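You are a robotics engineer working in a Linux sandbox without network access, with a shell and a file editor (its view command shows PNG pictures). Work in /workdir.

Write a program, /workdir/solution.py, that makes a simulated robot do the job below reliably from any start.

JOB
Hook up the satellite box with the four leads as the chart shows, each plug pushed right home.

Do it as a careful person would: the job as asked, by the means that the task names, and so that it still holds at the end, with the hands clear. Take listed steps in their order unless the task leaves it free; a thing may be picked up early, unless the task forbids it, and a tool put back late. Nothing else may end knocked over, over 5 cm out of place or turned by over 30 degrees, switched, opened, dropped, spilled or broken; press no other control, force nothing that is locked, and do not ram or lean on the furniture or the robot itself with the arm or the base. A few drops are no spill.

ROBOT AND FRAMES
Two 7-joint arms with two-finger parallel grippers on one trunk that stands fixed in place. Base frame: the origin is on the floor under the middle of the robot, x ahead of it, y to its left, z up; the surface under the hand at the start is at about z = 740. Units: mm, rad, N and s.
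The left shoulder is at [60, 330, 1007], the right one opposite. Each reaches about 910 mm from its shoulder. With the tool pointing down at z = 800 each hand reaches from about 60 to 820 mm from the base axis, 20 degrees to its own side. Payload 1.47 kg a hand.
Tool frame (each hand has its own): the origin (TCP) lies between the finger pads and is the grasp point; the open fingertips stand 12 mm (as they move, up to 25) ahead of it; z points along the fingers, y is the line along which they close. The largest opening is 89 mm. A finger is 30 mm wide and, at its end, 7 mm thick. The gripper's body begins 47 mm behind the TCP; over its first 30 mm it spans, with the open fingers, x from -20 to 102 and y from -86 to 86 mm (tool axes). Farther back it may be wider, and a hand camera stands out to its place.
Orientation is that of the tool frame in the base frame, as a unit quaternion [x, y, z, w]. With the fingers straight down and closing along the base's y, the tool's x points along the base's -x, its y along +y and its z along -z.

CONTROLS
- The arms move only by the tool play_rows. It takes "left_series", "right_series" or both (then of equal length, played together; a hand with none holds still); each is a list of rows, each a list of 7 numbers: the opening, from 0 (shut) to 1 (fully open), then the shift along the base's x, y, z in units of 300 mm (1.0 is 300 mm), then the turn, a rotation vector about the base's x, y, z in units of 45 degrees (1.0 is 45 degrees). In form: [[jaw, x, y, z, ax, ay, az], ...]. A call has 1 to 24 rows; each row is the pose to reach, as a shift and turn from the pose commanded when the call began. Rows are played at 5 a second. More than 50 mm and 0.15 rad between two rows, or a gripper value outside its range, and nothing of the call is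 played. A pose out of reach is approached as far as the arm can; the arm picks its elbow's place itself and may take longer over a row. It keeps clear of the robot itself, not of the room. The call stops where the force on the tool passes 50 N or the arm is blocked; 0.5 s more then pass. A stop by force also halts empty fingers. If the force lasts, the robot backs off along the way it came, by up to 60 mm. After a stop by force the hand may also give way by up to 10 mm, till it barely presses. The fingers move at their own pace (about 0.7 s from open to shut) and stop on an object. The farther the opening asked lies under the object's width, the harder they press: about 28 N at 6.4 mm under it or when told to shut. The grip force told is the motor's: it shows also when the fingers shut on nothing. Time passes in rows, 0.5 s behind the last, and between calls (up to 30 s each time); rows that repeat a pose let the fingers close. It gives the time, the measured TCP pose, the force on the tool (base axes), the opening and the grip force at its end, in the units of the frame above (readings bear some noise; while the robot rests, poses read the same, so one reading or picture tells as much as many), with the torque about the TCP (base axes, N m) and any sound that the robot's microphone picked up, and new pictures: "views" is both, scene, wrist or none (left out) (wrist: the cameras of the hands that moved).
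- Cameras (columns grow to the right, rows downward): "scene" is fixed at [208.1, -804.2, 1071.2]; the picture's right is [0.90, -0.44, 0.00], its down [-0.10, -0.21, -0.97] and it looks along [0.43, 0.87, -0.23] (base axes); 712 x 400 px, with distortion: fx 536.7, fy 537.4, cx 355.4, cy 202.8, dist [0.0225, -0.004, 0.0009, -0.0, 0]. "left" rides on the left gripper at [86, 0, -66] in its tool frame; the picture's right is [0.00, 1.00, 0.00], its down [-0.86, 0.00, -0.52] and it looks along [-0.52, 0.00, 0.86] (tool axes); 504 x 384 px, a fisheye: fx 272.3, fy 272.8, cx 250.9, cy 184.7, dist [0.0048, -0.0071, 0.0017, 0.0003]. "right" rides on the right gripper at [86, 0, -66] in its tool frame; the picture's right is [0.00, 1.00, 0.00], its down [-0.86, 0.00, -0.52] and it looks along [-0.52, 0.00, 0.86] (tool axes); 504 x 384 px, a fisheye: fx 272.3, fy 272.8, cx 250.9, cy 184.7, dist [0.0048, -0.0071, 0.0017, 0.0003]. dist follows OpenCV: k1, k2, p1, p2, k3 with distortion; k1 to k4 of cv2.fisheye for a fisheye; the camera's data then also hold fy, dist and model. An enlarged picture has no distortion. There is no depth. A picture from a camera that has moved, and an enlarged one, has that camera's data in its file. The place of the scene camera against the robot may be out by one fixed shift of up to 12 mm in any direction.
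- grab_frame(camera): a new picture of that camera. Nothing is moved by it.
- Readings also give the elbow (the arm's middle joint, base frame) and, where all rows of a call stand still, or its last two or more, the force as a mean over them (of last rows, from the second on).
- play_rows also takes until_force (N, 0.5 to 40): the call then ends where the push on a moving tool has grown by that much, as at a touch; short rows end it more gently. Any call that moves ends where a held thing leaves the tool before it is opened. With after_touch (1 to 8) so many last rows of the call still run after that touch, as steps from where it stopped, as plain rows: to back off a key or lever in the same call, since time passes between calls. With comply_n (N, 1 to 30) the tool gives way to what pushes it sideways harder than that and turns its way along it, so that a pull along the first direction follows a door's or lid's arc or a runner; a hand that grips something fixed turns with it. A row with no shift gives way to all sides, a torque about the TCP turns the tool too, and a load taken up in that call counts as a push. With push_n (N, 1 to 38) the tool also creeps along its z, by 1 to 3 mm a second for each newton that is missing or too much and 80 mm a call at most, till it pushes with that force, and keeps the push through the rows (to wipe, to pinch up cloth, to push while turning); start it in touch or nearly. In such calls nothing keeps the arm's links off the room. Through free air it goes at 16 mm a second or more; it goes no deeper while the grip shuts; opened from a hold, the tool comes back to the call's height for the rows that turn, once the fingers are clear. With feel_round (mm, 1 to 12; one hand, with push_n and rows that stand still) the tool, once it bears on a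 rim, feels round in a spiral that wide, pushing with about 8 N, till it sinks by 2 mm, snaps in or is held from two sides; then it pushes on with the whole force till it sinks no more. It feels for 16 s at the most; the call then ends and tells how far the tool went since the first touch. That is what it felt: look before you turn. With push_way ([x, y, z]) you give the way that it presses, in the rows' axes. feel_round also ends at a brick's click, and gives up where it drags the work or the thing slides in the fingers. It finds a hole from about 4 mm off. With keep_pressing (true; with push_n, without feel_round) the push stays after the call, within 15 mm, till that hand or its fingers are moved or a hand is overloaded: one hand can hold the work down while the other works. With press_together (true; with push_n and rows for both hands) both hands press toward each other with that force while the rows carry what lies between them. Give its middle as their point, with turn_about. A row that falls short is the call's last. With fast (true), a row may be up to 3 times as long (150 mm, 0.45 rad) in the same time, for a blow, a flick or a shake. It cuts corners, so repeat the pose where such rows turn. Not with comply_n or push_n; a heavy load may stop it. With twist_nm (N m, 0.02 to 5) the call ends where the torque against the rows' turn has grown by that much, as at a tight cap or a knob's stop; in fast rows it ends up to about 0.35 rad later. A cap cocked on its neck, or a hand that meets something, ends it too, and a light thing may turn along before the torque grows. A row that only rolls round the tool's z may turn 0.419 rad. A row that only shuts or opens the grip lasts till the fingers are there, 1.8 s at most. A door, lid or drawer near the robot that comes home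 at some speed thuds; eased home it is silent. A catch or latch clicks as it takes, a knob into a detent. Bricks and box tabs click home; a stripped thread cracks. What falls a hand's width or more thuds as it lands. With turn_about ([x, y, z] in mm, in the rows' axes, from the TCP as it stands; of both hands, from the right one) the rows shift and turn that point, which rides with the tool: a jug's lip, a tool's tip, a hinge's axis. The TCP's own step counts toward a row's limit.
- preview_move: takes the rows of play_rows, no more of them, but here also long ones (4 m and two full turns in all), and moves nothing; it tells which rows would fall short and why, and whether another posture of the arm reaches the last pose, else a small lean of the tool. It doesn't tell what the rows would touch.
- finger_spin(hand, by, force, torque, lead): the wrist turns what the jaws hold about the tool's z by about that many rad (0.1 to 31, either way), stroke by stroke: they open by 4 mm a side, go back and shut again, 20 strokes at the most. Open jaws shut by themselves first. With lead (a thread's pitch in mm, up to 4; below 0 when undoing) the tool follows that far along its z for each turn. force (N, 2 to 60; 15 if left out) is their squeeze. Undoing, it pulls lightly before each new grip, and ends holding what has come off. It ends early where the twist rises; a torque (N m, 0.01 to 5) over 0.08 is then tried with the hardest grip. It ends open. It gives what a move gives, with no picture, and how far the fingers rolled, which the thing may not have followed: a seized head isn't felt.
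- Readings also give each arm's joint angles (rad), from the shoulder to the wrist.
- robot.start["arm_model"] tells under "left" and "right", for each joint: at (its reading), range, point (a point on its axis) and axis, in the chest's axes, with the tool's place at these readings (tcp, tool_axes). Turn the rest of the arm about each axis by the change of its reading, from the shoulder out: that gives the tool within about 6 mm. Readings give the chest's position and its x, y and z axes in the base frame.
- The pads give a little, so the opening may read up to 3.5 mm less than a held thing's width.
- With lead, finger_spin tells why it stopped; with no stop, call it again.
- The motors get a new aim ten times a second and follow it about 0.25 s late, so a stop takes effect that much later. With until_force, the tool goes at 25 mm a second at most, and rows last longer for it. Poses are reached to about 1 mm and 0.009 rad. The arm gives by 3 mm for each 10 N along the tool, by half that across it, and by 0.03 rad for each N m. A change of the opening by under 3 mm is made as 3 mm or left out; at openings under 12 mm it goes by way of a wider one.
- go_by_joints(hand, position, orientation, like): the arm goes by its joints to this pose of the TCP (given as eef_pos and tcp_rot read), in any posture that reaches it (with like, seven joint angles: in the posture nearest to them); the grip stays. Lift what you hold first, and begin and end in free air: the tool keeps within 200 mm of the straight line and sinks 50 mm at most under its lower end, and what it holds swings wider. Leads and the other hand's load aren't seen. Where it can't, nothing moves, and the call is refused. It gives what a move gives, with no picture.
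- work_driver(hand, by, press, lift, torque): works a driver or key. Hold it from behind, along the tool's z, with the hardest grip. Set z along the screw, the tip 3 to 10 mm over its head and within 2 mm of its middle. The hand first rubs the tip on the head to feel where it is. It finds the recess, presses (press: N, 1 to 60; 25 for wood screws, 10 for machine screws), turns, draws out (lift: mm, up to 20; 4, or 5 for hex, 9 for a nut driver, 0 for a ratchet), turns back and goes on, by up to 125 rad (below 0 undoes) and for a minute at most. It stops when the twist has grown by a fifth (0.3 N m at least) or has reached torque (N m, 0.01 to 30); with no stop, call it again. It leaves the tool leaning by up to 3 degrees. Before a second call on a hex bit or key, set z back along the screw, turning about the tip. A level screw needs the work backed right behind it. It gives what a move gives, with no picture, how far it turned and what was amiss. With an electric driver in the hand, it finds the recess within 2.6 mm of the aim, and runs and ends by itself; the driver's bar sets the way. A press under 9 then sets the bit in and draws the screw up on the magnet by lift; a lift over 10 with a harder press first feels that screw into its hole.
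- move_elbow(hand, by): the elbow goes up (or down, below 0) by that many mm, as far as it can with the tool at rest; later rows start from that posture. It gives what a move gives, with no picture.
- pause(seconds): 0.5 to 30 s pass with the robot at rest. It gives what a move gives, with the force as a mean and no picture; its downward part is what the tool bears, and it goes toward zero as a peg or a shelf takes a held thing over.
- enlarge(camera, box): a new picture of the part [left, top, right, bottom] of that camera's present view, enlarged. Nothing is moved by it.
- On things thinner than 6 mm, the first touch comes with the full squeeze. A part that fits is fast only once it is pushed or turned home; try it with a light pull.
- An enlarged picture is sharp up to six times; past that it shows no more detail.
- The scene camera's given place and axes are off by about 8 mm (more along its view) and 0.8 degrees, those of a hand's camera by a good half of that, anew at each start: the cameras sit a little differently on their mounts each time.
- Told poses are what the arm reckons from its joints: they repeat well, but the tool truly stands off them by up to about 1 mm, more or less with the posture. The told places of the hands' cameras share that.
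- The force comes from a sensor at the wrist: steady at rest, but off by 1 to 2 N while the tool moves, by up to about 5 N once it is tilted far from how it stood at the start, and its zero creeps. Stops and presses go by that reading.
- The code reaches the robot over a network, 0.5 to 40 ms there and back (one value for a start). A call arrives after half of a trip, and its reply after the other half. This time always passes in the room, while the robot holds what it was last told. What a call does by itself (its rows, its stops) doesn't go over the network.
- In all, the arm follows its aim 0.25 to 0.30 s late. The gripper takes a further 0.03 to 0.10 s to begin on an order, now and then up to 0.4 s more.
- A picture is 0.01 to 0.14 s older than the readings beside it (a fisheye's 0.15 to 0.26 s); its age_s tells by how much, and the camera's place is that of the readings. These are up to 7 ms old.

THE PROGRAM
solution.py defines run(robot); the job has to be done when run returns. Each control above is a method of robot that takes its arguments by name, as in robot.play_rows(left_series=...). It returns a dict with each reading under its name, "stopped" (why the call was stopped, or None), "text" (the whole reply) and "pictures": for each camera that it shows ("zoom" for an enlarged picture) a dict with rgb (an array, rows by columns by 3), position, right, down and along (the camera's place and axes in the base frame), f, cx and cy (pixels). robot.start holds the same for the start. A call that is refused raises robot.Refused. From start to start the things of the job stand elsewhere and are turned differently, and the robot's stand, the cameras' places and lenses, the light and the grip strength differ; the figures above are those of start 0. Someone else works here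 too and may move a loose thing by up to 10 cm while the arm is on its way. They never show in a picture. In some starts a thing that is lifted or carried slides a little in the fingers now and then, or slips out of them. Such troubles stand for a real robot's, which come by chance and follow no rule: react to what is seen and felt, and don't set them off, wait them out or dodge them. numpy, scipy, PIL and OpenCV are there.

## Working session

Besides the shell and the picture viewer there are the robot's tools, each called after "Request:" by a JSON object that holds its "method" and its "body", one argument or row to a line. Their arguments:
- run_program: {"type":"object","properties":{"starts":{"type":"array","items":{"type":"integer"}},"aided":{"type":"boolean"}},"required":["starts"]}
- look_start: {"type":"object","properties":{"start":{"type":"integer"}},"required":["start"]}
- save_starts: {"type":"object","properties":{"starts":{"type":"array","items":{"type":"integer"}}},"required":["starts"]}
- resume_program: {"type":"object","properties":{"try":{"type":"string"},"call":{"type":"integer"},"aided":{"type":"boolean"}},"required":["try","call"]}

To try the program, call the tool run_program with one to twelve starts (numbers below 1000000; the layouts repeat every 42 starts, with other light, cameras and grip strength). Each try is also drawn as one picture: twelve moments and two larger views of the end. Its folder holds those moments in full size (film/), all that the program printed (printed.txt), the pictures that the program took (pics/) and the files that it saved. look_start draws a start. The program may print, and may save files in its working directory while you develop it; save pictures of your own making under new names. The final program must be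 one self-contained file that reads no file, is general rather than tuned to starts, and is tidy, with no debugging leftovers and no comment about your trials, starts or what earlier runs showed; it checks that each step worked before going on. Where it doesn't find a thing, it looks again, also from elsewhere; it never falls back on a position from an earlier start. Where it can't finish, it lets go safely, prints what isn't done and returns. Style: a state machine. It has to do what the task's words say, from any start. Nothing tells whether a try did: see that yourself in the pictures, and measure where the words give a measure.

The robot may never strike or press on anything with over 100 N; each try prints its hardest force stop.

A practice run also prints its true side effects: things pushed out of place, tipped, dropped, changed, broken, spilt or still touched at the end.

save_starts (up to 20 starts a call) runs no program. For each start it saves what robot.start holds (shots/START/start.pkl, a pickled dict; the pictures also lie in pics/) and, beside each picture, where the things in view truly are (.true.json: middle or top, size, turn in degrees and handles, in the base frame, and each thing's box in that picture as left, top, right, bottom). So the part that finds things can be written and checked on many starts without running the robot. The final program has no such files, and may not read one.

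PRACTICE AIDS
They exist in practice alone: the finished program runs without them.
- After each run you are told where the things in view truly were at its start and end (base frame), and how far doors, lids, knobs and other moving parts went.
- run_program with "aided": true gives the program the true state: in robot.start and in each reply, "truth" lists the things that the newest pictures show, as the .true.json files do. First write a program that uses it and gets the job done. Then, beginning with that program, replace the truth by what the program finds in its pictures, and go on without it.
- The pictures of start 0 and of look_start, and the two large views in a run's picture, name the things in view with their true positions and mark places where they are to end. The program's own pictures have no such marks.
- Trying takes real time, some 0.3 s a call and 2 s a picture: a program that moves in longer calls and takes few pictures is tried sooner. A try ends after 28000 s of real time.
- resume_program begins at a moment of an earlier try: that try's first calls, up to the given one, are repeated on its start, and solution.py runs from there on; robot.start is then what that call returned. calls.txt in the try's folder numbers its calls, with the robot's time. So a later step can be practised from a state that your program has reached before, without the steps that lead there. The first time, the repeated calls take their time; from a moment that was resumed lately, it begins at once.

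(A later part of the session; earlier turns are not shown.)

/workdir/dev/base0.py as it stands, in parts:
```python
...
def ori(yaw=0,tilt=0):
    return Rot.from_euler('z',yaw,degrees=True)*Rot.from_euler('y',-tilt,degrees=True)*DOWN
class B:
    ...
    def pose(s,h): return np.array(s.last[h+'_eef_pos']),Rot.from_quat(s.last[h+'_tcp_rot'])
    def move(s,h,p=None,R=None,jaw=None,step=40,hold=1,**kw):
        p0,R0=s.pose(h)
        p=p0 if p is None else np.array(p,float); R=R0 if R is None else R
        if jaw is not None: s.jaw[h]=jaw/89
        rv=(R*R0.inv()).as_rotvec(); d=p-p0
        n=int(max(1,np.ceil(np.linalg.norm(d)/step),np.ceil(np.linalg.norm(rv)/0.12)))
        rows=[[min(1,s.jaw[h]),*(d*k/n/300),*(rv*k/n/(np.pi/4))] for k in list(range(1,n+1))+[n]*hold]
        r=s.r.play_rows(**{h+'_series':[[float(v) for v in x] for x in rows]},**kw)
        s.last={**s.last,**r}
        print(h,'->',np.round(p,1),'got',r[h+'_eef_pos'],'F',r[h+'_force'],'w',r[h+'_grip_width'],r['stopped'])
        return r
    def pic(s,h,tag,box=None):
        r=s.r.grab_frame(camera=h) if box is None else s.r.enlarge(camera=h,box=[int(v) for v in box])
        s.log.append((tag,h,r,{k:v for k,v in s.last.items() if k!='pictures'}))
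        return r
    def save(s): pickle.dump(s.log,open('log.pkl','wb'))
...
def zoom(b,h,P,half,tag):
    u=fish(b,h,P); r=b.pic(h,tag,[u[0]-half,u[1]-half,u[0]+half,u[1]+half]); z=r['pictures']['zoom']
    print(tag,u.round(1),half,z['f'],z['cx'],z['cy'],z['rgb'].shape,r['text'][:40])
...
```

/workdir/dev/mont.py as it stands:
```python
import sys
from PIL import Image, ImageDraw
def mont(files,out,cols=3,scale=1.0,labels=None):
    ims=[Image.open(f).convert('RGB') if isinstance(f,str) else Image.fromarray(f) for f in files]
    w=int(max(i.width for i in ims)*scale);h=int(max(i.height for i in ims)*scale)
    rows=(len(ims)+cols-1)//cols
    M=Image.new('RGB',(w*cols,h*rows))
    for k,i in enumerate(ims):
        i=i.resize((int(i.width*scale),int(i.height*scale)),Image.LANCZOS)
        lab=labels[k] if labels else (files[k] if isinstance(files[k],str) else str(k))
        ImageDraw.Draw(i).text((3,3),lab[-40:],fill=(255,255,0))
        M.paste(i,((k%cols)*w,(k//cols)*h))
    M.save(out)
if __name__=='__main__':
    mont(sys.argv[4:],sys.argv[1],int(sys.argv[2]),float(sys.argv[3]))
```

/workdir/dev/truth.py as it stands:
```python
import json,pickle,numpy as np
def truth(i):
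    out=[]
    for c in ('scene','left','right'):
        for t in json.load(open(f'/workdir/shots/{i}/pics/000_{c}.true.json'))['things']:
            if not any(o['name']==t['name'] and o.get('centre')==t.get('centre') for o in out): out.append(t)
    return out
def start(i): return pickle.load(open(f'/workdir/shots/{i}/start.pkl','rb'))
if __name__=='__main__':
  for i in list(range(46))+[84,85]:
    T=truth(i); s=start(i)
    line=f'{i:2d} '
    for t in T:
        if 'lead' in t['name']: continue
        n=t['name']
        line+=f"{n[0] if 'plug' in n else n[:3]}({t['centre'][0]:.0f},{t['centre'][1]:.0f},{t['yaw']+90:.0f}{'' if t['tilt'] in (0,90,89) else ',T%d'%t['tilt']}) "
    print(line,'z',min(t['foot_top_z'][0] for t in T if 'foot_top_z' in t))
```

Request:
{"method": "run_program", "body": {
  "starts": [0],
  "aided": true
}}

```text
start 0: the program ran to its end; ended at 53 s after 32 calls; force stops 0; side effects: none; picture: runs/006_start0/film.png
truly, at the start (base frame, mm): red lead middle [531.0, 350.0, 742.0]; red plug middle [685.0, 458.0, 746.0], turned -105.0 degrees; red plug middle [609.0, 178.0, 746.0], turned -105.0 degrees; white lead middle [455.0, 260.0, 744.0]; white plug middle [553.0, 321.0, 748.0], turned -101.0 degrees; white plug middle [521.0, 166.0, 747.0], turned -101.0 degrees; yellow lead middle [510.0, -28.0, 743.0]; yellow plug middle [601.0, 42.0, 746.0], turned -95.0 degrees; yellow plug middle [583.0, -116.0, 746.0], turned -96.0 degrees; green lead middle [379.0, -105.0, 717.0]; green plug middle [515.0, 56.0, 748.0], turned -94.0 degrees; green plug middle [480.0, -289.0, 748.0], turned -97.0 degrees; portable television middle [766.0, -200.0, 835.0], turned -90.0 degrees; satellite box middle [746.0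, 60.0, 772.0], turned -88.0 degrees
truly, at the end (base frame, mm): red lead middle [531.0, 350.0, 742.0]; red plug middle [685.0, 458.0, 746.0], turned -105.0 degrees; red plug middle [609.0, 178.0, 746.0], turned -105.0 degrees; white lead middle [455.0, 260.0, 744.0]; white plug middle [553.0, 321.0, 748.0], turned -101.0 degrees; white plug middle [521.0, 166.0, 747.0], turned -101.0 degrees; yellow lead middle [606.0, -95.0, 756.0]; yellow plug middle [607.0, 34.0, 746.0], turned -44.0 degrees; yellow plug middle [734.0, -164.0, 777.0], turned -95.0 degrees; green lead middle [379.0, -105.0, 717.0]; green plug middle [515.0, 56.0, 748.0], turned -94.0 degrees; green plug middle [480.0, -289.0, 748.0], turned -97.0 degrees; portable television middle [828.0, -204.0, 835.0], turned -96.0 degrees; speaker middle [826.0, -368.0, 780.0], turned -83.0 degrees; satellite box middle [746.0, 60.0, 772.0], turned -88.0 degrees; hook-up chart middle [986.0, 17.0, 909.0], turned -89.0 degrees
ngles: [1.939, -1.623, -1.012, 2.208, -1.258, 2.046, -2.073]
left_elbow: [206.8, 588.0, 1019.9]
right_eef_pos: [732.8, -164.3, 797.7]
right_tcp_rot: [0.044, 0.997, 0.0, -0.059]
right_force: [-6.9, 0.8, -1.4]
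right_mean force: [-9.9, 0.29, 0.34]
right_ft_torque: [0.15, 0.13, 0.0]
right_grip_width: 21.3
right_grip_force: 28.0
right_joint angles: [0.038, 1.424, 1.141, 0.419, -1.066, 1.644, -2.635]
right_elbow: [350.9, -271.1, 1028.0]
right hand out of reach, approached as far as the arm can: row 6 (row 6: the arm is stretched; short by 0.0 mm and 0.0 rad)
right joints allow a turn about the tool's z of: [5.76, -0.349]
the right tool went since the first touch: [76.4, 3.1, 2.4]
chest position: [0.0, 0.1, 1007.0]
chest axes: [[1.0, 0.0, 0.0001], [0.0, 1.0, 0.0], [-0.0001, 0.0, 1.0]]
heard: snap
[([607.0, 34.0, 746.0], -44.0, 90), ([734.0, -164.0, 777.0], -95.0, 86)] [([828.0, -204.0, 835.0], -96.0, 0)]
in [224.6 103.2] 70 825.8 350.6 539.3 (504, 504, 3) 3.03 times; it has an f, cx and cy of it
right -> [ 732.8 -164.3  797.7] got [732.9, -164.1, 797.7] F [-10.5, 0.0, -1.0] w 21.3 None
clock: 50.0
left_eef_pos: [450.4, 300.3, 949.9]
left_tcp_rot: [-0.001, 1.0, 0.001, 0.0]
left_force: [0.0, 0.3, -0.4]
left_ft_torque: [-0.04, 0.0, -0.01]
left_grip_width: 88.8
left_grip_force: 0.0
left_joint angles: [1.939, -1.623, -1.012, 2.208, -1.258, 2.046, -2.073]
left_elbow: [206.8, 588.0, 1019.9]
right_eef_pos: [732.9, -164.1, 797.7]
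right_tcp_rot: [0.044, 0.997, 0.0, -0.059]
right_force: [-10.5, 0.0, -1.0]
right_ft_torque: [0.11, 0.14, -0.03]
right_grip_width: 21.3
right_grip_force: 28.0
right_joint angles: [0.054, 1.429, 1.134, 0.389, -1.063, 1.649, -2.646]
right_elbow: [350.1, -266.8, 1025.9]
right hand out of reach, approached as far as the arm can: row 1 (row 1: the arm is stretched; short by 0.0 mm and 0.0 rad)
right joints allow a turn about the tool's z of: [5.76, -0.349]
chest position: [-0.1, 0.1, 1007.0]
chest axes: [[1.0, 0.0, 0.0002], [0.0, 1.0, 0.0], [-0.0002, 0.0, 1.0]]
[([607.0, 34.0, 746.0], -44.0, 90), ([734.0, -164.0, 777.0], -95.0, 86)] [([828.0, -204.0, 835.0], -96.0, 0)]
right -> [ 732.9 -164.1  797.7] got [733.0, -164.1, 797.7] F [-0.2, -0.4, -0.1] w 35.9 None
right -> [ 733.  -164.1  857.7] got [734.5, -166.5, 828.7] F [-0.2, -0.4, -0.3] w 35.9 None
[([607.0, 34.0, 746.0], -44.0, 90), ([734.0, -164.0, 777.0], -95.0, 86)] [([828.0, -204.0, 835.0], -96.0, 0)]
after [238.8 126.6] 70 882.6 300.6 466.0 (504, 504, 3) 3.24 times; it has an f, cx and cy of it
```

```bash
cd /workdir; grep -E "^\[|->|feel|felt|heard" runs/006_start0/printed.txt | cut -c1-250 | sed -n 10,22p; python3 dev/mont.py v/a.png 4 0.8 $(ls runs/006_start0/pics/*zoom.png)
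```

```text
right -> [ 579.5 -115.6  800. ] got [579.6, -115.6, 800.2] F [-0.3, -0.5, 0.0] w 35.9 None
right -> [ 579.5 -115.6  766.5] got [579.1, -115.3, 766.2] F [0.1, -0.2, 0.0] w 35.9 None
right -> [ 579.1 -115.3  766.2] got [579.1, -115.3, 766.3] F [0.4, -0.3, 0.3] w 20.8 None
right -> [ 579.5 -115.6  810. ] got [579.8, -115.7, 809.6] F [0.0, -0.4, -0.7] w 20.8 None
right -> [ 647.  -168.1  795.5] got [647.0, -168.3, 795.5] F [0.0, -0.2, -0.2] w 20.8 None
[([604.0, 36.0, 746.0], -62.0, 90), ([651.0, -168.0, 775.0], -90.0, 90)] [([766.0, -200.0, 835.0], -90.0, 0)]
right -> [ 667.  -168.1  795.5] got [656.3, -168.1, 795.4] F [-0.7, -0.6, -0.1] w 20.8 stopped in row 13 (right hand): the force on the tool changed by as much as was asked; the commanded pose now lies on the row's line, as far along as the tool got
[([604.0, 36.0, 746.0], -61.0, 90), ([660.0, -168.0, 775.0], -90.0, 90)] [([766.0, -200.0, 835.0], -90.0, 0)]
right -> [ 656.3 -168.1  795.4] got [732.8, -164.3, 797.7] F [-6.9, 0.8, -1.4] w 21.3 None
heard: snap
[([607.0, 34.0, 746.0], -44.0, 90), ([734.0, -164.0, 777.0], -95.0, 86)] [([828.0, -204.0, 835.0], -96.0, 0)]
right -> [ 732.8 -164.3  797.7] got [732.9, -164.1, 797.7] F [-10.5, 0.0, -1.0] w 21.3 None
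[([607.0, 34.0, 746.0], -44.0, 90), ([734.0, -164.0, 777.0], -95.0, 86)] [([828.0, -204.0, 835.0], -96.0, 0)]
```

View /workdir/v/a.png

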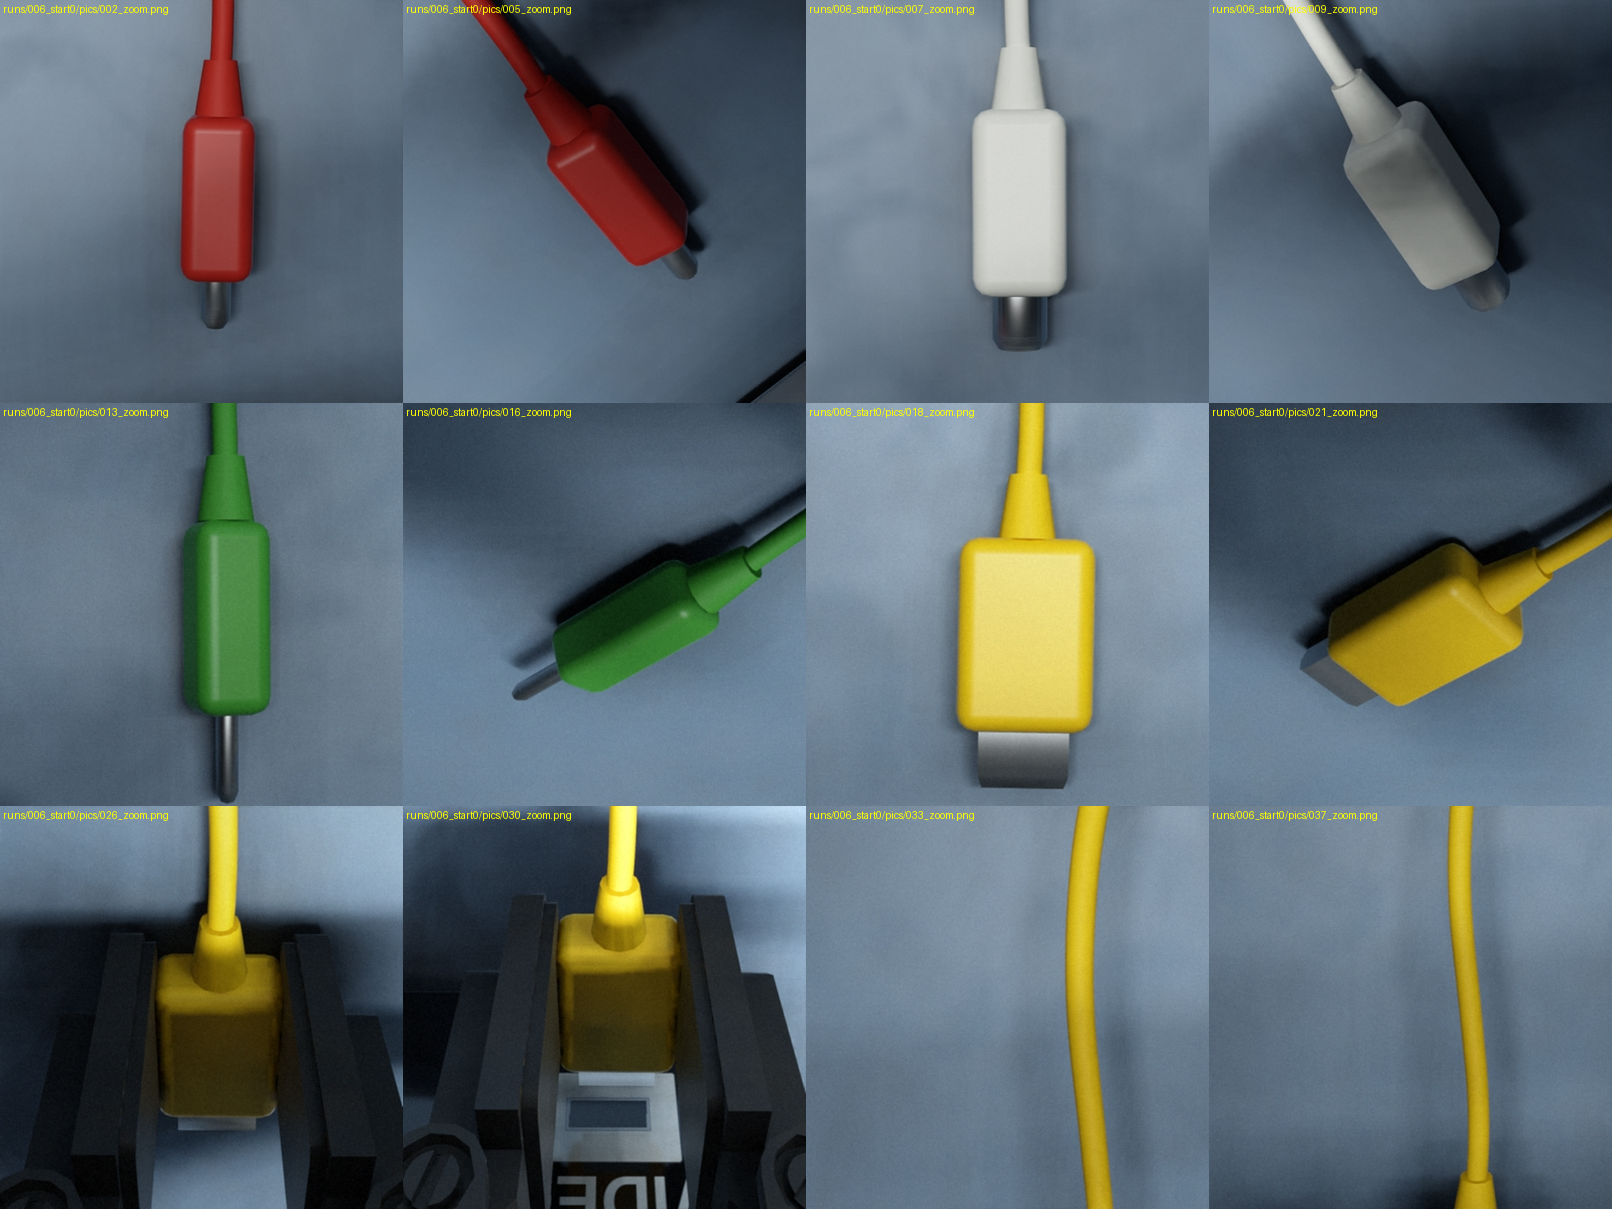

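```bash
cd /workdir; sed -i "s/^        print(h,'->'/        if getattr(s,'verbose',1): print(h,'->'/" dev/base0.py; cat dev/base0.py > solution.py; cat >> solution.py <<'E'
def tr(r,name):
    return [(t['centre'],t['yaw']+90,t['tilt']) for t in r.get('truth',[]) if name in t['name'] and 'yaw' in t]
NOSE={'red':9.5,'white':9,'yellow':9,'green':14}; W={'red':13,'white':15,'yellow':21,'green':12}; H={'red':13,'white':15,'yellow':12,'green':12}
def run(robot):
    b=B(robot); b.verbose=0; T=20
    jobs=[('left','white',0,(665.3,180,775),2),('left','white',1,(684.5,313.3,775),0),('left','red',0,(668.5,84,775),2),('left','red',1,(684.5,367.3,775),0),
      ('right','yellow',1,(674.5,-60.5,775),2),('right','yellow',0,(685,-168.1,775),0),('right','green',1,(672.8,-10.6,775),2),('right','green',0,(757.1,-375,775),7)]
    for h,c,k,S,sy in jobs:
        S=np.array(S)
        if c=='yellow' and k==1: b.move('left',[450,380,950],ori(0,T))
        b.move(h,[520,280 if h=='left' else -130,1000],ori(0,0),jaw=88)
        r=b.pic(h,'o'); pl=sorted([p for p in tr(r,c+' plug') if p[0][2]<765],key=lambda p:p[0][1]); P,yaw,_=pl[-k]
        print('==',c,k,P,yaw)
        a=np.radians(yaw); d=np.array([np.cos(a),np.sin(a),0])
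        front=np.array([P[0],P[1],0])+d*(20-NOSE[c]/2); g=front-d*26
        b.move(h,g+[0,0,800],ori(yaw,T),jaw=W[c]+14,hold=3)
        b.move(h,g+[0,0,770],step=10,hold=2)
        b.move(h,jaw=0,hold=4)
        p,_=b.pose(h); dz=p[2]-740-H[c]/2; dx=(front-p)@d+NOSE[c]
        b.move(h,g+[0,0,815],step=15)
        a=np.radians(sy); d=np.array([np.cos(a),np.sin(a),0])
        C=S-d*dx+[0,0,dz]
        b.move(h,C-d*30+[0,0,15],ori(sy,T),step=20)
        b.move(h,C-d*4,ori(sy,T),step=10,hold=3)
        zoom(b,h,S-d*22,50,c); r=b.log[-1][2]; print('w',b.last[h+'_grip_width'],tr(r,c+' plug'),b.pose(h)[0]-C+d*4)
        out=[]
        for i in range(int(NOSE[c])+13):
            r=robot.play_rows(**{h+'_series':[[0,*(d/300).tolist(),0,0,0]]}); b.last.update(r)
            out.append('%.1f:%.1f%s'%((np.array(r[h+'_eef_pos'])-C)@d,-np.array(r[h+'_force'])@d,'*'+str(r['heard']) if 'heard' in r else ''))
            if r['stopped'] or -np.array(r[h+'_force'])@d>38: break
        print(' '.join(out),r[h+'_force'])
        zoom(b,h,S-d*10,50,c)
        b.move(h,jaw=W[c]+12,hold=3)
        r=b.move(h,b.pose(h)[0]+[-15,0,70],views='both');print(tr(r,c+' plug'),tr(r,'tele'),tr(r,'sat'),tr(r,'spea'))
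    b.save()
E
```

```text
(no output)
```

Request:
{"method": "run_program", "body": {
  "starts": [0],
  "aided": true
}}

```text
start 0: the program ran to its end; ended at 278 s after 283 calls; force stops 0; side effects: none; picture: runs/007_start0/film.png
truly, at the start (base frame, mm): red lead middle [531.0, 350.0, 742.0]; red plug middle [685.0, 458.0, 746.0], turned -105.0 degrees; red plug middle [609.0, 178.0, 746.0], turned -105.0 degrees; white lead middle [455.0, 260.0, 744.0]; white plug middle [553.0, 321.0, 748.0], turned -101.0 degrees; white plug middle [521.0, 166.0, 747.0], turned -101.0 degrees; yellow lead middle [510.0, -28.0, 743.0]; yellow plug middle [601.0, 42.0, 746.0], turned -95.0 degrees; yellow plug middle [583.0, -116.0, 746.0], turned -96.0 degrees; green lead middle [379.0, -105.0, 717.0]; green plug middle [515.0, 56.0, 748.0], turned -94.0 degrees; green plug middle [480.0, -289.0, 748.0], turned -97.0 degrees; portable television middle [766.0, -200.0, 835.0], turned -90.0 degrees; satellite box middle [746.0, 60.0, 772.0], turned -88.0 degrees
truly, at the end (base frame, mm): red lead middle [531.0, 243.0, 745.0]; red plug middle [662.0, 369.0, 770.0], turned -94.0 degrees; red plug middle [645.0, 88.0, 746.0], turned -98.0 degrees; white lead middle [579.0, 202.0, 757.0]; white plug middle [669.0, 312.0, 776.0], turned -86.0 degrees; white plug middle [624.0, 135.0, 747.0], turned -49.0 degrees; yellow lead middle [572.0, -107.0, 743.0]; yellow plug middle [649.0, -60.0, 746.0], turned -113.0 degrees; yellow plug middle [661.0, -164.0, 746.0], turned -79.0 degrees; green lead middle [581.0, -209.0, 747.0]; green plug middle [660.0, -15.0, 746.0], turned -84.0 degrees; green plug middle [745.0, -378.0, 775.0],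 turned -83.0 degrees; speaker middle [830.0, -368.0, 780.0], turned -83.0 degrees; portable television middle [771.0, -200.0, 835.0], turned -92.0 degrees
(504, 504, 3) 4.59 times; it has an f, cx and cy of it
[([649.0, -61.0, 746.0], -15.0, 90), ([590.0, -135.0, 746.0], 32.0, 90)] [([766.0, -200.0, 835.0], 0.0, 0)] [([750.0, 61.0, 772.0], 4.0, 0)] [([826.0, -368.0, 780.0], 7.0, 0)]
== yellow 0 [590.0, -135.0, 746.0] 32.0
yellow [249.6 249.7] 50 1265.5 261.8 -66.9 (504, 504, 3) 4.65 times; it has an f, cx and cy of it
w 20.8 [([649.0, -60.0, 746.0], -22.0, 90), ([655.0, -167.0, 775.0], 0.0, 90)] [-0.96184004  0.7         0.        ]
-4.0:0.4 -2.5:0.3 -1.5:0.4 -0.2:0.2 0.1:1.6 0.1:4.1 0.2:5.0 0.2:6.7 0.3:10.2 0.5:11.2 0.6:13.4 1.0:15.8 1.1:16.0 1.1:19.3 2.5:17.9 2.6:19.9 4.8:16.1 4.9:17.0 4.9:18.7 7.7:15.1 7.8:17.7 7.9:19.5 [-19.5, 1.0, 4.6]
yellow [240.2 252.9] 50 1250.4 307.1 -79.8 (504, 504, 3) 4.59 times; it has an f, cx and cy of it
[([649.0, -60.0, 746.0], -23.0, 90), ([661.0, -164.0, 746.0], 11.0, 90)] [([771.0, -200.0, 835.0], -2.0, 0)] [([750.0, 61.0, 772.0], 4.0, 0)] [([826.0, -368.0, 780.0], 7.0, 0)]
== green 1 [515.0, 56.0, 748.0] -3.0
green [250.1 253.6] 50 1254.9 256.3 -84.3 (504, 504, 3) 4.61 times; it has an f, cx and cy of it
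w 11.9 [([642.0, -11.0, 775.0], 2.0, 90), ([480.0, -291.0, 746.0], -8.0, 90)] [-0.42388506  0.43917185  0.5       ]
-3.4:0.6 -2.2:0.6 -1.3:0.5 0.1:0.7 -0.0:0.8 0.9:0.5 2.5:0.6 3.5:0.2 4.9:0.2 5.8:0.4 6.1:2.0 6.1:4.3 6.0:7.8 6.1:7.8 6.1:10.6 6.0:12.2 6.1:13.4 6.2:15.0 6.2:18.6 6.2:20.4 6.3:21.8 6.3:24.7 6.5:26.4 7.2:26.1 13.1:15.3 13.1:19.0 15.1:16.3 [-16.2, -3.9, 3.0]
green [247.8 250.4] 50 1261.0 271.7 -70.8 (504, 504, 3) 4.63 times; it has an f, cx and cy of it
[([661.0, -13.0, 746.0], -9.0, 90), ([480.0, -291.0, 746.0], -8.0, 90)] [([771.0, -200.0, 835.0], -2.0, 0)] [([757.0, 61.0, 772.0], 6.0, 0)] [([826.0, -368.0, 780.0], 7.0, 0)]
== green 0 [480.0, -291.0, 746.0] -8.0
green [250.7 253.6] 50 1254.9 256.3 -84.3 (504, 504, 3) 4.61 times; it has an f, cx and cy of it
w 11.9 [([660.0, -15.0, 746.0], 4.0, 90), ([726.0, -379.0, 775.0], 7.0, 93)] [-0.10831975 -0.09850086 -0.2       ]
-2.9:0.3 -2.2:0.6 -1.3:0.1 -0.7:0.6 0.0:2.3 0.6:3.6 2.1:2.0 2.5:2.7 3.8:4.1 5.1:4.2 5.1:3.7 6.0:3.5 6.9:5.0 7.3:7.0 7.9:8.3 8.5:10.0 9.2:11.9 9.2:13.4 9.5:16.3 9.5:18.4 9.6:18.3 11.0:18.3 12.3:18.5 12.8:20.2 14.1:19.4 14.8:19.8 15.3:20.3 [-20.1, -2.6, 6.4]
green [253.8 247.8] 50 1268.5 241.2 -57.3 (504, 504, 3) 4.66 times; it has an f, cx and cy of it
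[([660.0, -15.0, 746.0], 6.0, 90), ([745.0, -378.0, 775.0], 7.0, 91)] [([771.0, -200.0, 835.0], -2.0, 0)] [] [([830.0, -368.0, 780.0], 7.0, 0)]
```

```bash
cd /workdir; grep -v "times;" runs/007_start0/printed.txt | head -20; python3 dev/mont.py v/a.png 6 0.6 $(ls runs/007_start0/pics/*zoom.png)
```

```text
== white 0 [521.0, 166.0, 747.0] -11.0
w 14.9 [([557.0, 322.0, 748.0], 5.0, 89), ([636.0, 179.0, 775.0], 2.0, 90)] [-0.59427419 -0.33090589  0.1       ]
-3.6:-0.1 -2.2:0.1 -1.4:0.2 -0.3:-0.0 0.8:0.1 1.0:0.5 2.0:2.2 2.2:3.8 2.3:6.3 2.3:9.3 2.4:11.0 2.5:13.9 2.7:16.5 2.7:16.1 3.1:17.7 3.2:20.2 3.3:22.7 7.0:17.2 7.1:20.4 10.4:14.2*snap 10.8:14.8 11.1:17.3 [-17.4, 2.3, 7.6]
[([560.0, 324.0, 747.0], 13.0, 90), ([651.0, 179.0, 776.0], 2.0, 90)] [([766.0, -200.0, 835.0], 0.0, 0)] [([746.0, 60.0, 772.0], 2.0, 0)] []
== white 1 [560.0, 324.0, 747.0] 13.0
w 14.9 [([656.0, 314.0, 775.0], 0.0, 92), ([651.0, 179.0, 776.0], 2.0, 90)] [-0.16174647  0.5         0.6       ]
-2.9:0.1 -1.8:0.2 -0.4:-0.1 -0.5:0.2 0.2:0.4 0.9:1.7 1.7:3.6 2.1:5.5 2.3:7.0 3.6:6.6 3.7:7.8 4.6:9.3 4.8:10.3 5.3:11.7 8.0:8.7*snap 8.6:8.9 9.1:10.4 9.2:12.7 9.3:16.2 9.3:17.9 9.4:18.4 9.4:21.4 [-21.4, -0.9, 8.2]
[([669.0, 313.0, 776.0], 0.0, 91), ([651.0, 179.0, 776.0], 2.0, 90)] [([766.0, -200.0, 835.0], 0.0, 0)] [([746.0, 60.0, 772.0], 2.0, 0)] []
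== red 0 [609.0, 178.0, 746.0] -15.0
w 13.2 [([685.0, 454.0, 746.0], 20.0, 90), ([640.0, 83.0, 775.0], 1.0, 90)] [-0.46588385 -0.51245409 -0.1       ]
-3.7:0.3 -2.3:0.2 -1.4:0.4 -0.5:0.3 0.6:0.6 1.2:1.3 1.9:2.7 2.3:6.1 2.3:6.0 2.4:7.9 2.4:10.9 2.5:13.1 2.6:15.9 2.6:17.6 2.6:19.0 2.7:20.6 2.8:23.4 2.8:26.7 3.0:28.5 3.1:30.8 3.2:31.2 3.4:32.8 [-33.1, 7.0, 11.9]
[([685.0, 454.0, 746.0], 20.0, 90), ([647.0, 86.0, 766.0], -7.0, 110)] [([766.0, -200.0, 835.0], 0.0, 0)] [([746.0, 60.0, 772.0], 2.0, 0)] []
== red 1 [685.0, 454.0, 746.0] 20.0
w 13.2 [([656.0, 368.0, 774.0], 0.0, 90), ([645.0, 88.0, 746.0], -8.0, 90)] [ 0.3707257  0.        -1.       ]
-2.7:0.2 -1.9:0.1 -1.4:-0.1 -0.5:0.1 0.8:-0.1 1.6:2.0 1.9:3.7 1.9:6.3 2.0:8.7 2.0:11.7 2.0:11.7 2.1:15.0 2.0:16.6 2.0:19.8 2.1:22.2 2.2:24.3 2.2:27.8 2.3:30.1 2.3:31.0 2.4:32.7 2.8:35.0 3.7:35.2 [-35.2, 0.9, 13.6]
[([662.0, 369.0, 770.0], -4.0, 101), ([645.0, 88.0, 746.0], -8.0, 90)] [([766.0, -200.0, 835.0], 0.0, 0)] [([746.0, 60.0, 772.0], 2.0, 0)] []
== yellow 1 [601.0, 42.0, 746.0] -5.0
w 20.8 [([646.0, -62.0, 774.0], 2.0, 90), ([583.0, -130.0, 746.0], 42.0, 90)] [ 0.24039289 -0.13318736 -0.6       ]
-3.0:-0.1 -1.4:0.2 -1.7:0.3 -0.0:0.3 0.9:0.4 1.0:2.9 1.0:6.6 1.1:8.3 1.2:10.3 1.3:12.0 1.3:12.1 1.4:15.2 1.3:17.0 1.4:19.1 1.5:22.4 3.5:20.0 3.6:22.9 4.9:20.5 6.4:19.2 6.5:21.1 7.4:20.5 8.6:18.8 [-18.7, -1.8, 2.2]
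[([649.0, -61.0, 746.0], -15.0, 90), ([590.0, -135.0, 746.0], 32.0, 90)] [([766.0, -200.0, 835.0], 0.0, 0)] [([750.0, 61.0, 772.0], 4.0, 0)] [([826.0, -368.0, 780.0], 7.0, 0)]
```

View /workdir/v/a.png

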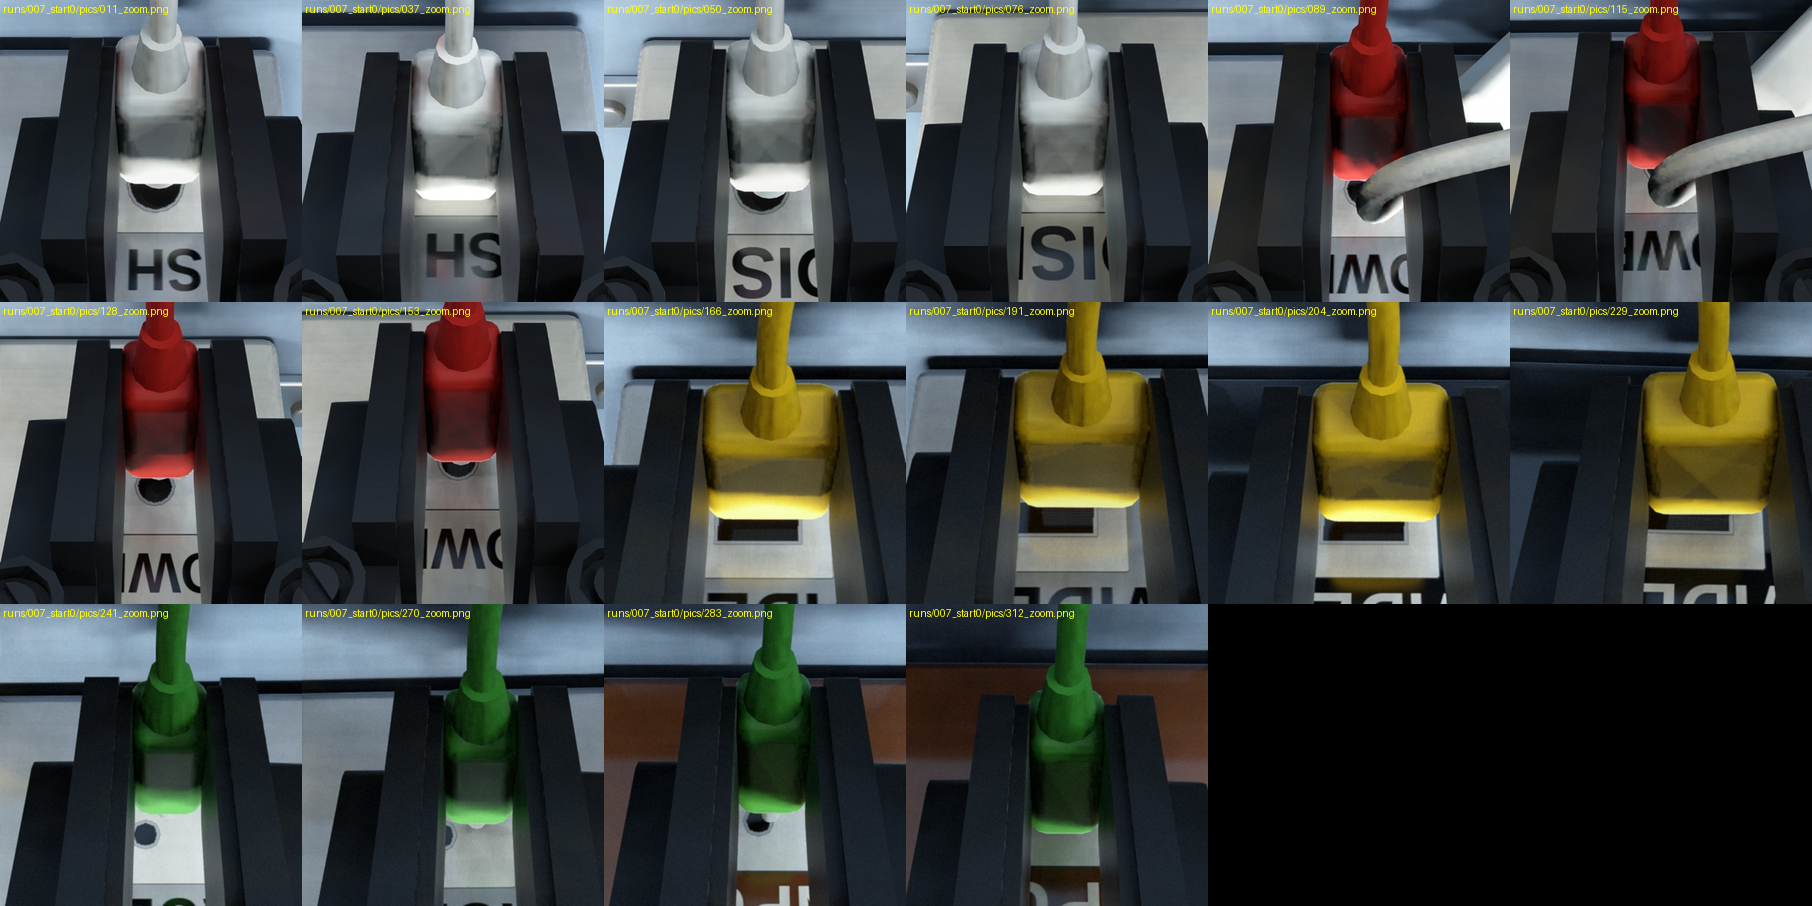

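```bash
cd /workdir; cat dev/base0.py > solution.py; cat >> solution.py <<'E'
def prev(b,h,poses):
    p0,R0=b.pose(h)
    rows=[[1.0,*((np.array(p)-p0)/300).tolist(),*((R*R0.inv()).as_rotvec()/(np.pi/4)).tolist()] for p,R in poses]
    return b.r.preview_move(**{h+'_series':rows})
def run(robot):
    b=B(robot); b.verbose=0
    shown=set()
    for h,ys in (('left',(0,200,400,540)),('right',(130,-50,-250,-450))):
        o='right' if h=='left' else 'left'
        b.move(o,[330,450 if o=='left' else -450,1000],ori(0,0))
        b.move(h,[450,250 if h=='left' else -200,950],ori(0,0))
        for tilt in (20,0):
          for x in (350,500,650):
            for y in ys:
                s=''
                for yaw in (-170,-130,-90,-60,0,30,45,60,75,90):
                    r=prev(b,h,[((x,y,850),ori(yaw,tilt)),((x,y,770),ori(yaw,tilt))])
                    t=r['text']; key=t[:25]
                    if key not in shown and len(shown)<5: shown.add(key); print(r)
                    s+=' %d:%s'%(yaw,'X' if 'short' in t else 'ok')
                print(h,tilt,x,y,s)
E
```

```text
(no output)
```

Request:
{"method": "run_program", "body": {
  "starts": [0],
  "aided": true
}}

```text
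start 0: the program ran to its end; ended at 19 s after 484 calls; force stops 0; side effects: none; picture: runs/008_start0/film.png
truly, at the start (base frame, mm): red lead middle [531.0, 350.0, 742.0]; red plug middle [685.0, 458.0, 746.0], turned -105.0 degrees; red plug middle [609.0, 178.0, 746.0], turned -105.0 degrees; white lead middle [455.0, 260.0, 744.0]; white plug middle [553.0, 321.0, 748.0], turned -101.0 degrees; white plug middle [521.0, 166.0, 747.0], turned -101.0 degrees; yellow lead middle [510.0, -28.0, 743.0]; yellow plug middle [601.0, 42.0, 746.0], turned -95.0 degrees; yellow plug middle [583.0, -116.0, 746.0], turned -96.0 degrees; green lead middle [379.0, -105.0, 717.0]; green plug middle [515.0, 56.0, 748.0], turned -94.0 degrees; green plug middle [480.0, -289.0, 748.0], turned -97.0 degrees; portable television middle [766.0, -200.0, 835.0], turned -90.0 degrees; satellite box middle [746.0, 60.0, 772.0], turned -88.0 degrees
truly, at the end (base frame, mm): red lead middle [531.0, 350.0, 742.0]; red plug middle [685.0, 458.0, 746.0], turned -105.0 degrees; red plug middle [609.0, 178.0, 746.0], turned -105.0 degrees; white lead middle [455.0, 260.0, 744.0]; white plug middle [553.0, 321.0, 748.0], turned -101.0 degrees; white plug middle [521.0, 166.0, 747.0], turned -101.0 degrees; yellow lead middle [510.0, -28.0, 743.0]; yellow plug middle [601.0, 42.0, 746.0], turned -95.0 degrees; yellow plug middle [583.0, -116.0, 746.0], turned -96.0 degrees; green lead middle [379.0, -105.0, 717.0]; green plug middle [515.0, 56.0, 748.0], turned -94.0 degrees; green plug middle [480.0, -289.0, 748.0], turned -97.0 degrees; portable television middle [766.0, -200.0, 835.0], turned -90.0 degrees; satellite box middle [746.0, 60.0, 772.0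], turned -88.0 degrees; speaker middle [826.0, -368.0, 780.0], turned -83.0 degrees
[12.0, 12.0, 54.0], 'yaw': -94.0, 'tilt': 90, 'foot_top_z': [740.0, 755.0]}, {'name': 'green plug', 'centre': [480.0, -289.0, 748.0], 'size': [12.0, 12.0, 54.0], 'yaw': -97.0, 'tilt': 90, 'foot_top_z': [740.0, 755.0]}, {'name': 'portable television', 'centre': [766.0, -200.0, 835.0], 'size': [170.0, 163.0, 190.0], 'yaw': -90.0, 'tilt': 0, 'foot_top_z': [740.0, 930.0]}, {'name': 'satellite box', 'centre': [746.0, 60.0, 772.0], 'size': [300.0, 150.0, 64.0], 'yaw': -88.0, 'tilt': 0, 'foot_top_z': [740.0, 804.0]}, {'name': 'speaker', 'centre': [826.0, -368.0, 780.0], 'size': [110.0, 140.0, 80.0], 'yaw': -83.0, 'tilt': 0, 'foot_top_z': [740.0, 820.0]}], 'pictures': {}}
right 20 350 -50  -170:ok -130:ok -90:ok -60:ok 0:ok 30:ok 45:ok 60:ok 75:ok 90:X
right 20 350 -250  -170:ok -130:ok -90:ok -60:ok 0:ok 30:ok 45:ok 60:X 75:X 90:X
right 20 350 -450  -170:ok -130:ok -90:ok -60:ok 0:ok 30:X 45:X 60:X 75:X 90:X
right 20 500 130  -170:ok -130:X -90:ok -60:ok 0:ok 30:ok 45:ok 60:ok 75:ok 90:X
right 20 500 -50  -170:ok -130:ok -90:ok -60:ok 0:ok 30:ok 45:ok 60:ok 75:X 90:X
right 20 500 -250  -170:ok -130:ok -90:ok -60:ok 0:ok 30:ok 45:ok 60:X 75:X 90:X
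right 20 500 -450  -170:ok -130:ok -90:ok -60:ok 0:ok 30:X 45:X 60:X 75:X 90:X
right 20 650 130  -170:X -130:X -90:X -60:X 0:ok 30:ok 45:ok 60:X 75:X 90:X
right 20 650 -50  -170:X -130:X -90:ok -60:ok 0:ok 30:ok 45:ok 60:X 75:X 90:X
right 20 650 -250  -170:ok -130:ok -90:ok -60:ok 0:ok 30:ok 45:X 60:X 75:X 90:X
right 20 650 -450  -170:ok -130:ok -90:ok -60:ok 0:ok 30:X 45:X 60:X 75:X 90:X
right 0 350 130  -170:ok -130:ok -90:ok -60:ok 0:ok 30:ok 45:ok 60:ok 75:ok 90:X
right 0 350 -50  -170:ok -130:ok -90:ok -60:ok 0:ok 30:ok 45:ok 60:ok 75:ok 90:ok
right 0 350 -250  -170:ok -130:ok -90:ok -60:ok 0:ok 30:ok 45:ok 60:ok 75:X 90:X
right 0 350 -450  -170:ok -130:ok -90:ok -60:ok 0:ok 30:X 45:X 60:X 75:X 90:X
right 0 500 130  -170:ok -130:ok -90:ok -60:ok 0:ok 30:ok 45:ok 60:ok 75:ok 90:X
right 0 500 -50  -170:ok -130:ok -90:ok -60:ok 0:ok 30:ok 45:ok 60:ok 75:X 90:X
right 0 500 -250  -170:ok -130:ok -90:ok -60:ok 0:ok 30:ok 45:ok 60:X 75:X 90:X
right 0 500 -450  -170:ok -130:ok -90:ok -60:ok 0:ok 30:ok 45:X 60:X 75:X 90:X
right 0 650 130  -170:X -130:X -90:X -60:X 0:X 30:X 45:X 60:X 75:X 90:X
right 0 650 -50  -170:ok -130:ok -90:ok -60:ok 0:ok 30:ok 45:ok 60:X 75:X 90:X
right 0 650 -250  -170:ok -130:ok -90:ok -60:ok 0:ok 30:ok 45:X 60:X 75:X 90:X
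right 0 650 -450  -170:ok -130:ok -90:ok -60:ok 0:ok 30:X 45:X 60:X 75:X 90:X
```

```bash
cd /workdir; grep "^{" runs/008_start0/printed.txt | sed "s/'truth'.*//" | cut -c1-700; grep "^left 20" runs/008_start0/printed.txt | sed 's/:ok//g'
```

```text
{'stopped': None, 'text': 'left hand would fall short: row 1, 2 (row 1: joint 2, 7 at its end (1 is at the shoulder); short by 151.0 mm and 1.571 rad; another posture of the arm reaches the last pose)', 'left hand would fall short': 'row 1, 2 (row 1: joint 2, 7 at its end (1 is at the shoulder); short by 151.0 mm and 1.571 rad; another posture of the arm reaches the last pose)', 
{'stopped': None, 'text': 'every row is in reach', 'every row is in reach': '', 
{'stopped': None, 'text': 'right hand would fall short: row 1, 2 (row 1: joint 7 at its end (1 is at the shoulder); short by 11.0 mm and 0.087 rad; another posture of the arm reaches the last pose)', 'right hand would fall short': 'row 1, 2 (row 1: joint 7 at its end (1 is at the shoulder); short by 11.0 mm and 0.087 rad; another posture of the arm reaches the last pose)', 
left 20 350 0  -170:X -130:X -90:X -60 0 30 45 60 75 90
left 20 350 200  -170:X -130:X -90:X -60 0 30 45 60 75 90
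left 20 350 400  -170:X -130:X -90:X -60:X 0 30 45 60 75 90
left 20 350 540  -170:X -130:X -90:X -60:X 0 30 45 60 75 90
left 20 500 0  -170:X -130:X -90:X -60 0 30 45 60 75 90
left 20 500 200  -170:X -130:X -90:X -60:X 0 30 45 60 75 90
left 20 500 400  -170:X -130:X -90:X -60:X 0 30 45 60 75 90
left 20 500 540  -170:X -130:X -90:X -60:X 0 30 45 60 75 90
left 20 650 0  -170:X -130:X -90:X -60:X 0 30 45 60 75 90:X
left 20 650 200  -170:X -130:X -90:X -60:X 0 30 45 60 75 90
left 20 650 400  -170:X -130:X -90:X -60:X 0 30 45 60 75 90
left 20 650 540  -170:X -130:X -90:X -60:X 0 30 45 60 75 90
```

```bash
cd /workdir; cat > dev/kin.py <<'E'
import sys; sys.path.insert(0,'/workdir/dev')
from truth import *
from base0 import ori,Rot
import cv2
class Kin:
    def __init__(s,m):
        s.q0=np.array(m['at']);s.rng=np.array(m['range']);s.pt=np.array(m['point']);s.ax=np.array(m['axis']);s.ax/=np.linalg.norm(s.ax,axis=1)[:,None];s.tcp=np.array(m['tcp']);s.T=np.array(m['tool_axes']).T
    def fk(s,q):
        R=np.eye(3);t=np.zeros(3);P=[];A=[]
        for i in range(7):
            P.append(R@s.pt[i]+t);A.append(R@s.ax[i])
            Q=cv2.Rodrigues(s.ax[i]*(q[i]-s.q0[i]))[0]
            t=t+R@(s.pt[i]-Q@s.pt[i]);R=R@Q
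        return R@s.tcp+t+[0,0,1007],R@s.T,np.array(P)+[0,0,1007],np.array(A)
    def ik(s,p,R,q):
        q=q.copy()
        for _ in range(60):
            a,B,P,A=s.fk(q);e=np.r_[(p-a)/300,cv2.Rodrigues(R@B.T)[0].ravel()]
            J=np.r_[np.cross(A,a-P).T/300,A.T]
            if np.abs(e).max()<1e-4:break
            d=J.T@np.linalg.solve(J@J.T+1e-4*np.eye(6),e);q+=d*min(1,.3/np.abs(d).max())
        return q,J
if __name__=='__main__':
  np.set_printoptions(precision=2,suppress=True,linewidth=150)
  for h,p in (('right',(550,-400,770)),):
    K=Kin(start(0)['arm_model'][h])
    for yaw in (0,40):
        R=ori(yaw,20).as_matrix();q,J=K.ik(np.array(p),R,K.q0);print(h,yaw)
        out=[]
        for sg in (1,-1):
            qq=q.copy();n0=None;last=None
            for k in range(150):
                qq,J=K.ik(np.array(p),R,qq);n=np.linalg.svd(J)[2][-1]
                n=n*sg*np.sign(n[0]) if n0 is None else n*np.sign(n@n0);n0=n
                e=K.fk(qq)[2][3]
                if e[2]<950:break
                if last is None or np.linalg.norm(e-last)>50: out.append((e,qq.copy()));last=e
                qq=qq+.1*n
        for e,qq in sorted(out,key=lambda a:a[0][1]):print(e.round(),qq)
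E
python3 dev/kin.py
```

```text
right 0
[ 107. -624.  993.] [ 1.55 -1.61 -1.62  2.32 -1.88  1.3  -2.38]
[ 113. -620. 1048.] [ 1.57 -1.41 -1.69  2.31 -1.78  1.12 -2.33]
[ 122. -605. 1101.] [ 1.61 -1.21 -1.77  2.3  -1.69  0.94 -2.3 ]
[ 134. -581. 1149.] [ 1.66 -1.02 -1.86  2.3  -1.6   0.75 -2.29]
[ 147. -550. 1187.] [ 1.74 -0.84 -1.97  2.3  -1.5   0.58 -2.29]
[ 164. -506. 1223.] [ 1.89 -0.65 -2.16  2.31 -1.34  0.38 -2.34]
[ 180. -458. 1247.] [ 2.12 -0.49 -2.41  2.34 -1.11  0.21 -2.47]
[ 180. -458. 1247.] [ 2.12 -0.49 -2.41  2.34 -1.11  0.21 -2.47]
[ 193. -407. 1262.] [ 2.48 -0.37 -2.74  2.41 -0.63  0.07 -2.82]
[ 202. -355. 1268.] [ 2.93 -0.33 -3.04  2.44  0.29  0.03 -3.55]
[ 210. -303. 1263.] [ 3.44 -0.37 -3.47  2.36  0.96  0.14 -4.07]
[ 212. -250. 1250.] [ 3.83 -0.47 -3.88  2.32  1.26  0.3  -4.27]
[ 213. -197. 1225.] [ 4.08 -0.64 -4.16  2.3   1.44  0.5  -4.34]
[ 211. -148. 1187.] [ 4.23 -0.85 -4.35  2.29  1.57  0.7  -4.36]
[ 210. -114. 1147.] [ 4.3  -1.03 -4.46  2.3   1.67  0.88 -4.35]
[ 207.  -88. 1099.] [ 4.35 -1.22 -4.54  2.3   1.76  1.06 -4.32]
[ 204.  -73. 1045.] [ 4.38 -1.42 -4.62  2.31  1.85  1.24 -4.29]
[201. -69. 989.] [ 4.39 -1.63 -4.68  2.33  1.94  1.42 -4.23]
right 40
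[ 100. -624.  986.] [ 1.53 -1.63 -1.63  2.21 -1.62  1.21 -3.24]
[ 105. -622. 1039.] [ 1.55 -1.44 -1.71  2.21 -1.51  1.03 -3.25]
[ 114. -611. 1089.] [ 1.58 -1.25 -1.79  2.22 -1.39  0.86 -3.27]
[ 130. -583. 1147.] [ 1.65 -1.01 -1.91  2.24 -1.2   0.64 -3.34]
[ 147. -549. 1189.] [ 1.75 -0.82 -2.04  2.26 -0.98  0.47 -3.46]
[ 147. -549. 1189.] [ 1.75 -0.82 -2.04  2.26 -0.98  0.47 -3.46]
[ 164. -507. 1223.] [ 1.89 -0.65 -2.18  2.3  -0.65  0.33 -3.68]
[ 180. -458. 1247.] [ 2.11 -0.49 -2.36  2.34 -0.15  0.26 -4.04]
[ 194. -408. 1261.] [ 2.45 -0.39 -2.65  2.33  0.37  0.28 -4.43]
[ 207. -355. 1264.] [ 2.97 -0.35 -3.15  2.29  0.79  0.38 -4.73]
[ 218. -303. 1258.] [ 3.47 -0.41 -3.66  2.25  1.06  0.52 -4.9 ]
[ 227. -250. 1240.] [ 3.81 -0.55 -4.03  2.23  1.26  0.7  -5.  ]
[ 234. -204. 1213.] [ 3.99 -0.71 -4.25  2.22  1.4   0.87 -5.05]
[ 241. -158. 1170.] [ 4.1  -0.93 -4.42  2.21  1.54  1.09 -5.07]
[ 245. -130. 1127.] [ 4.16 -1.12 -4.53  2.21  1.65  1.27 -5.06]
[ 248. -110. 1077.] [ 4.19 -1.31 -4.62  2.22  1.76  1.44 -5.04]
[ 248. -102.  971.] [ 4.2  -1.7  -4.77  2.24  1.98  1.79 -4.95]
[ 249. -101. 1024.] [ 4.2  -1.51 -4.69  2.23  1.87  1.62 -5.01]
```

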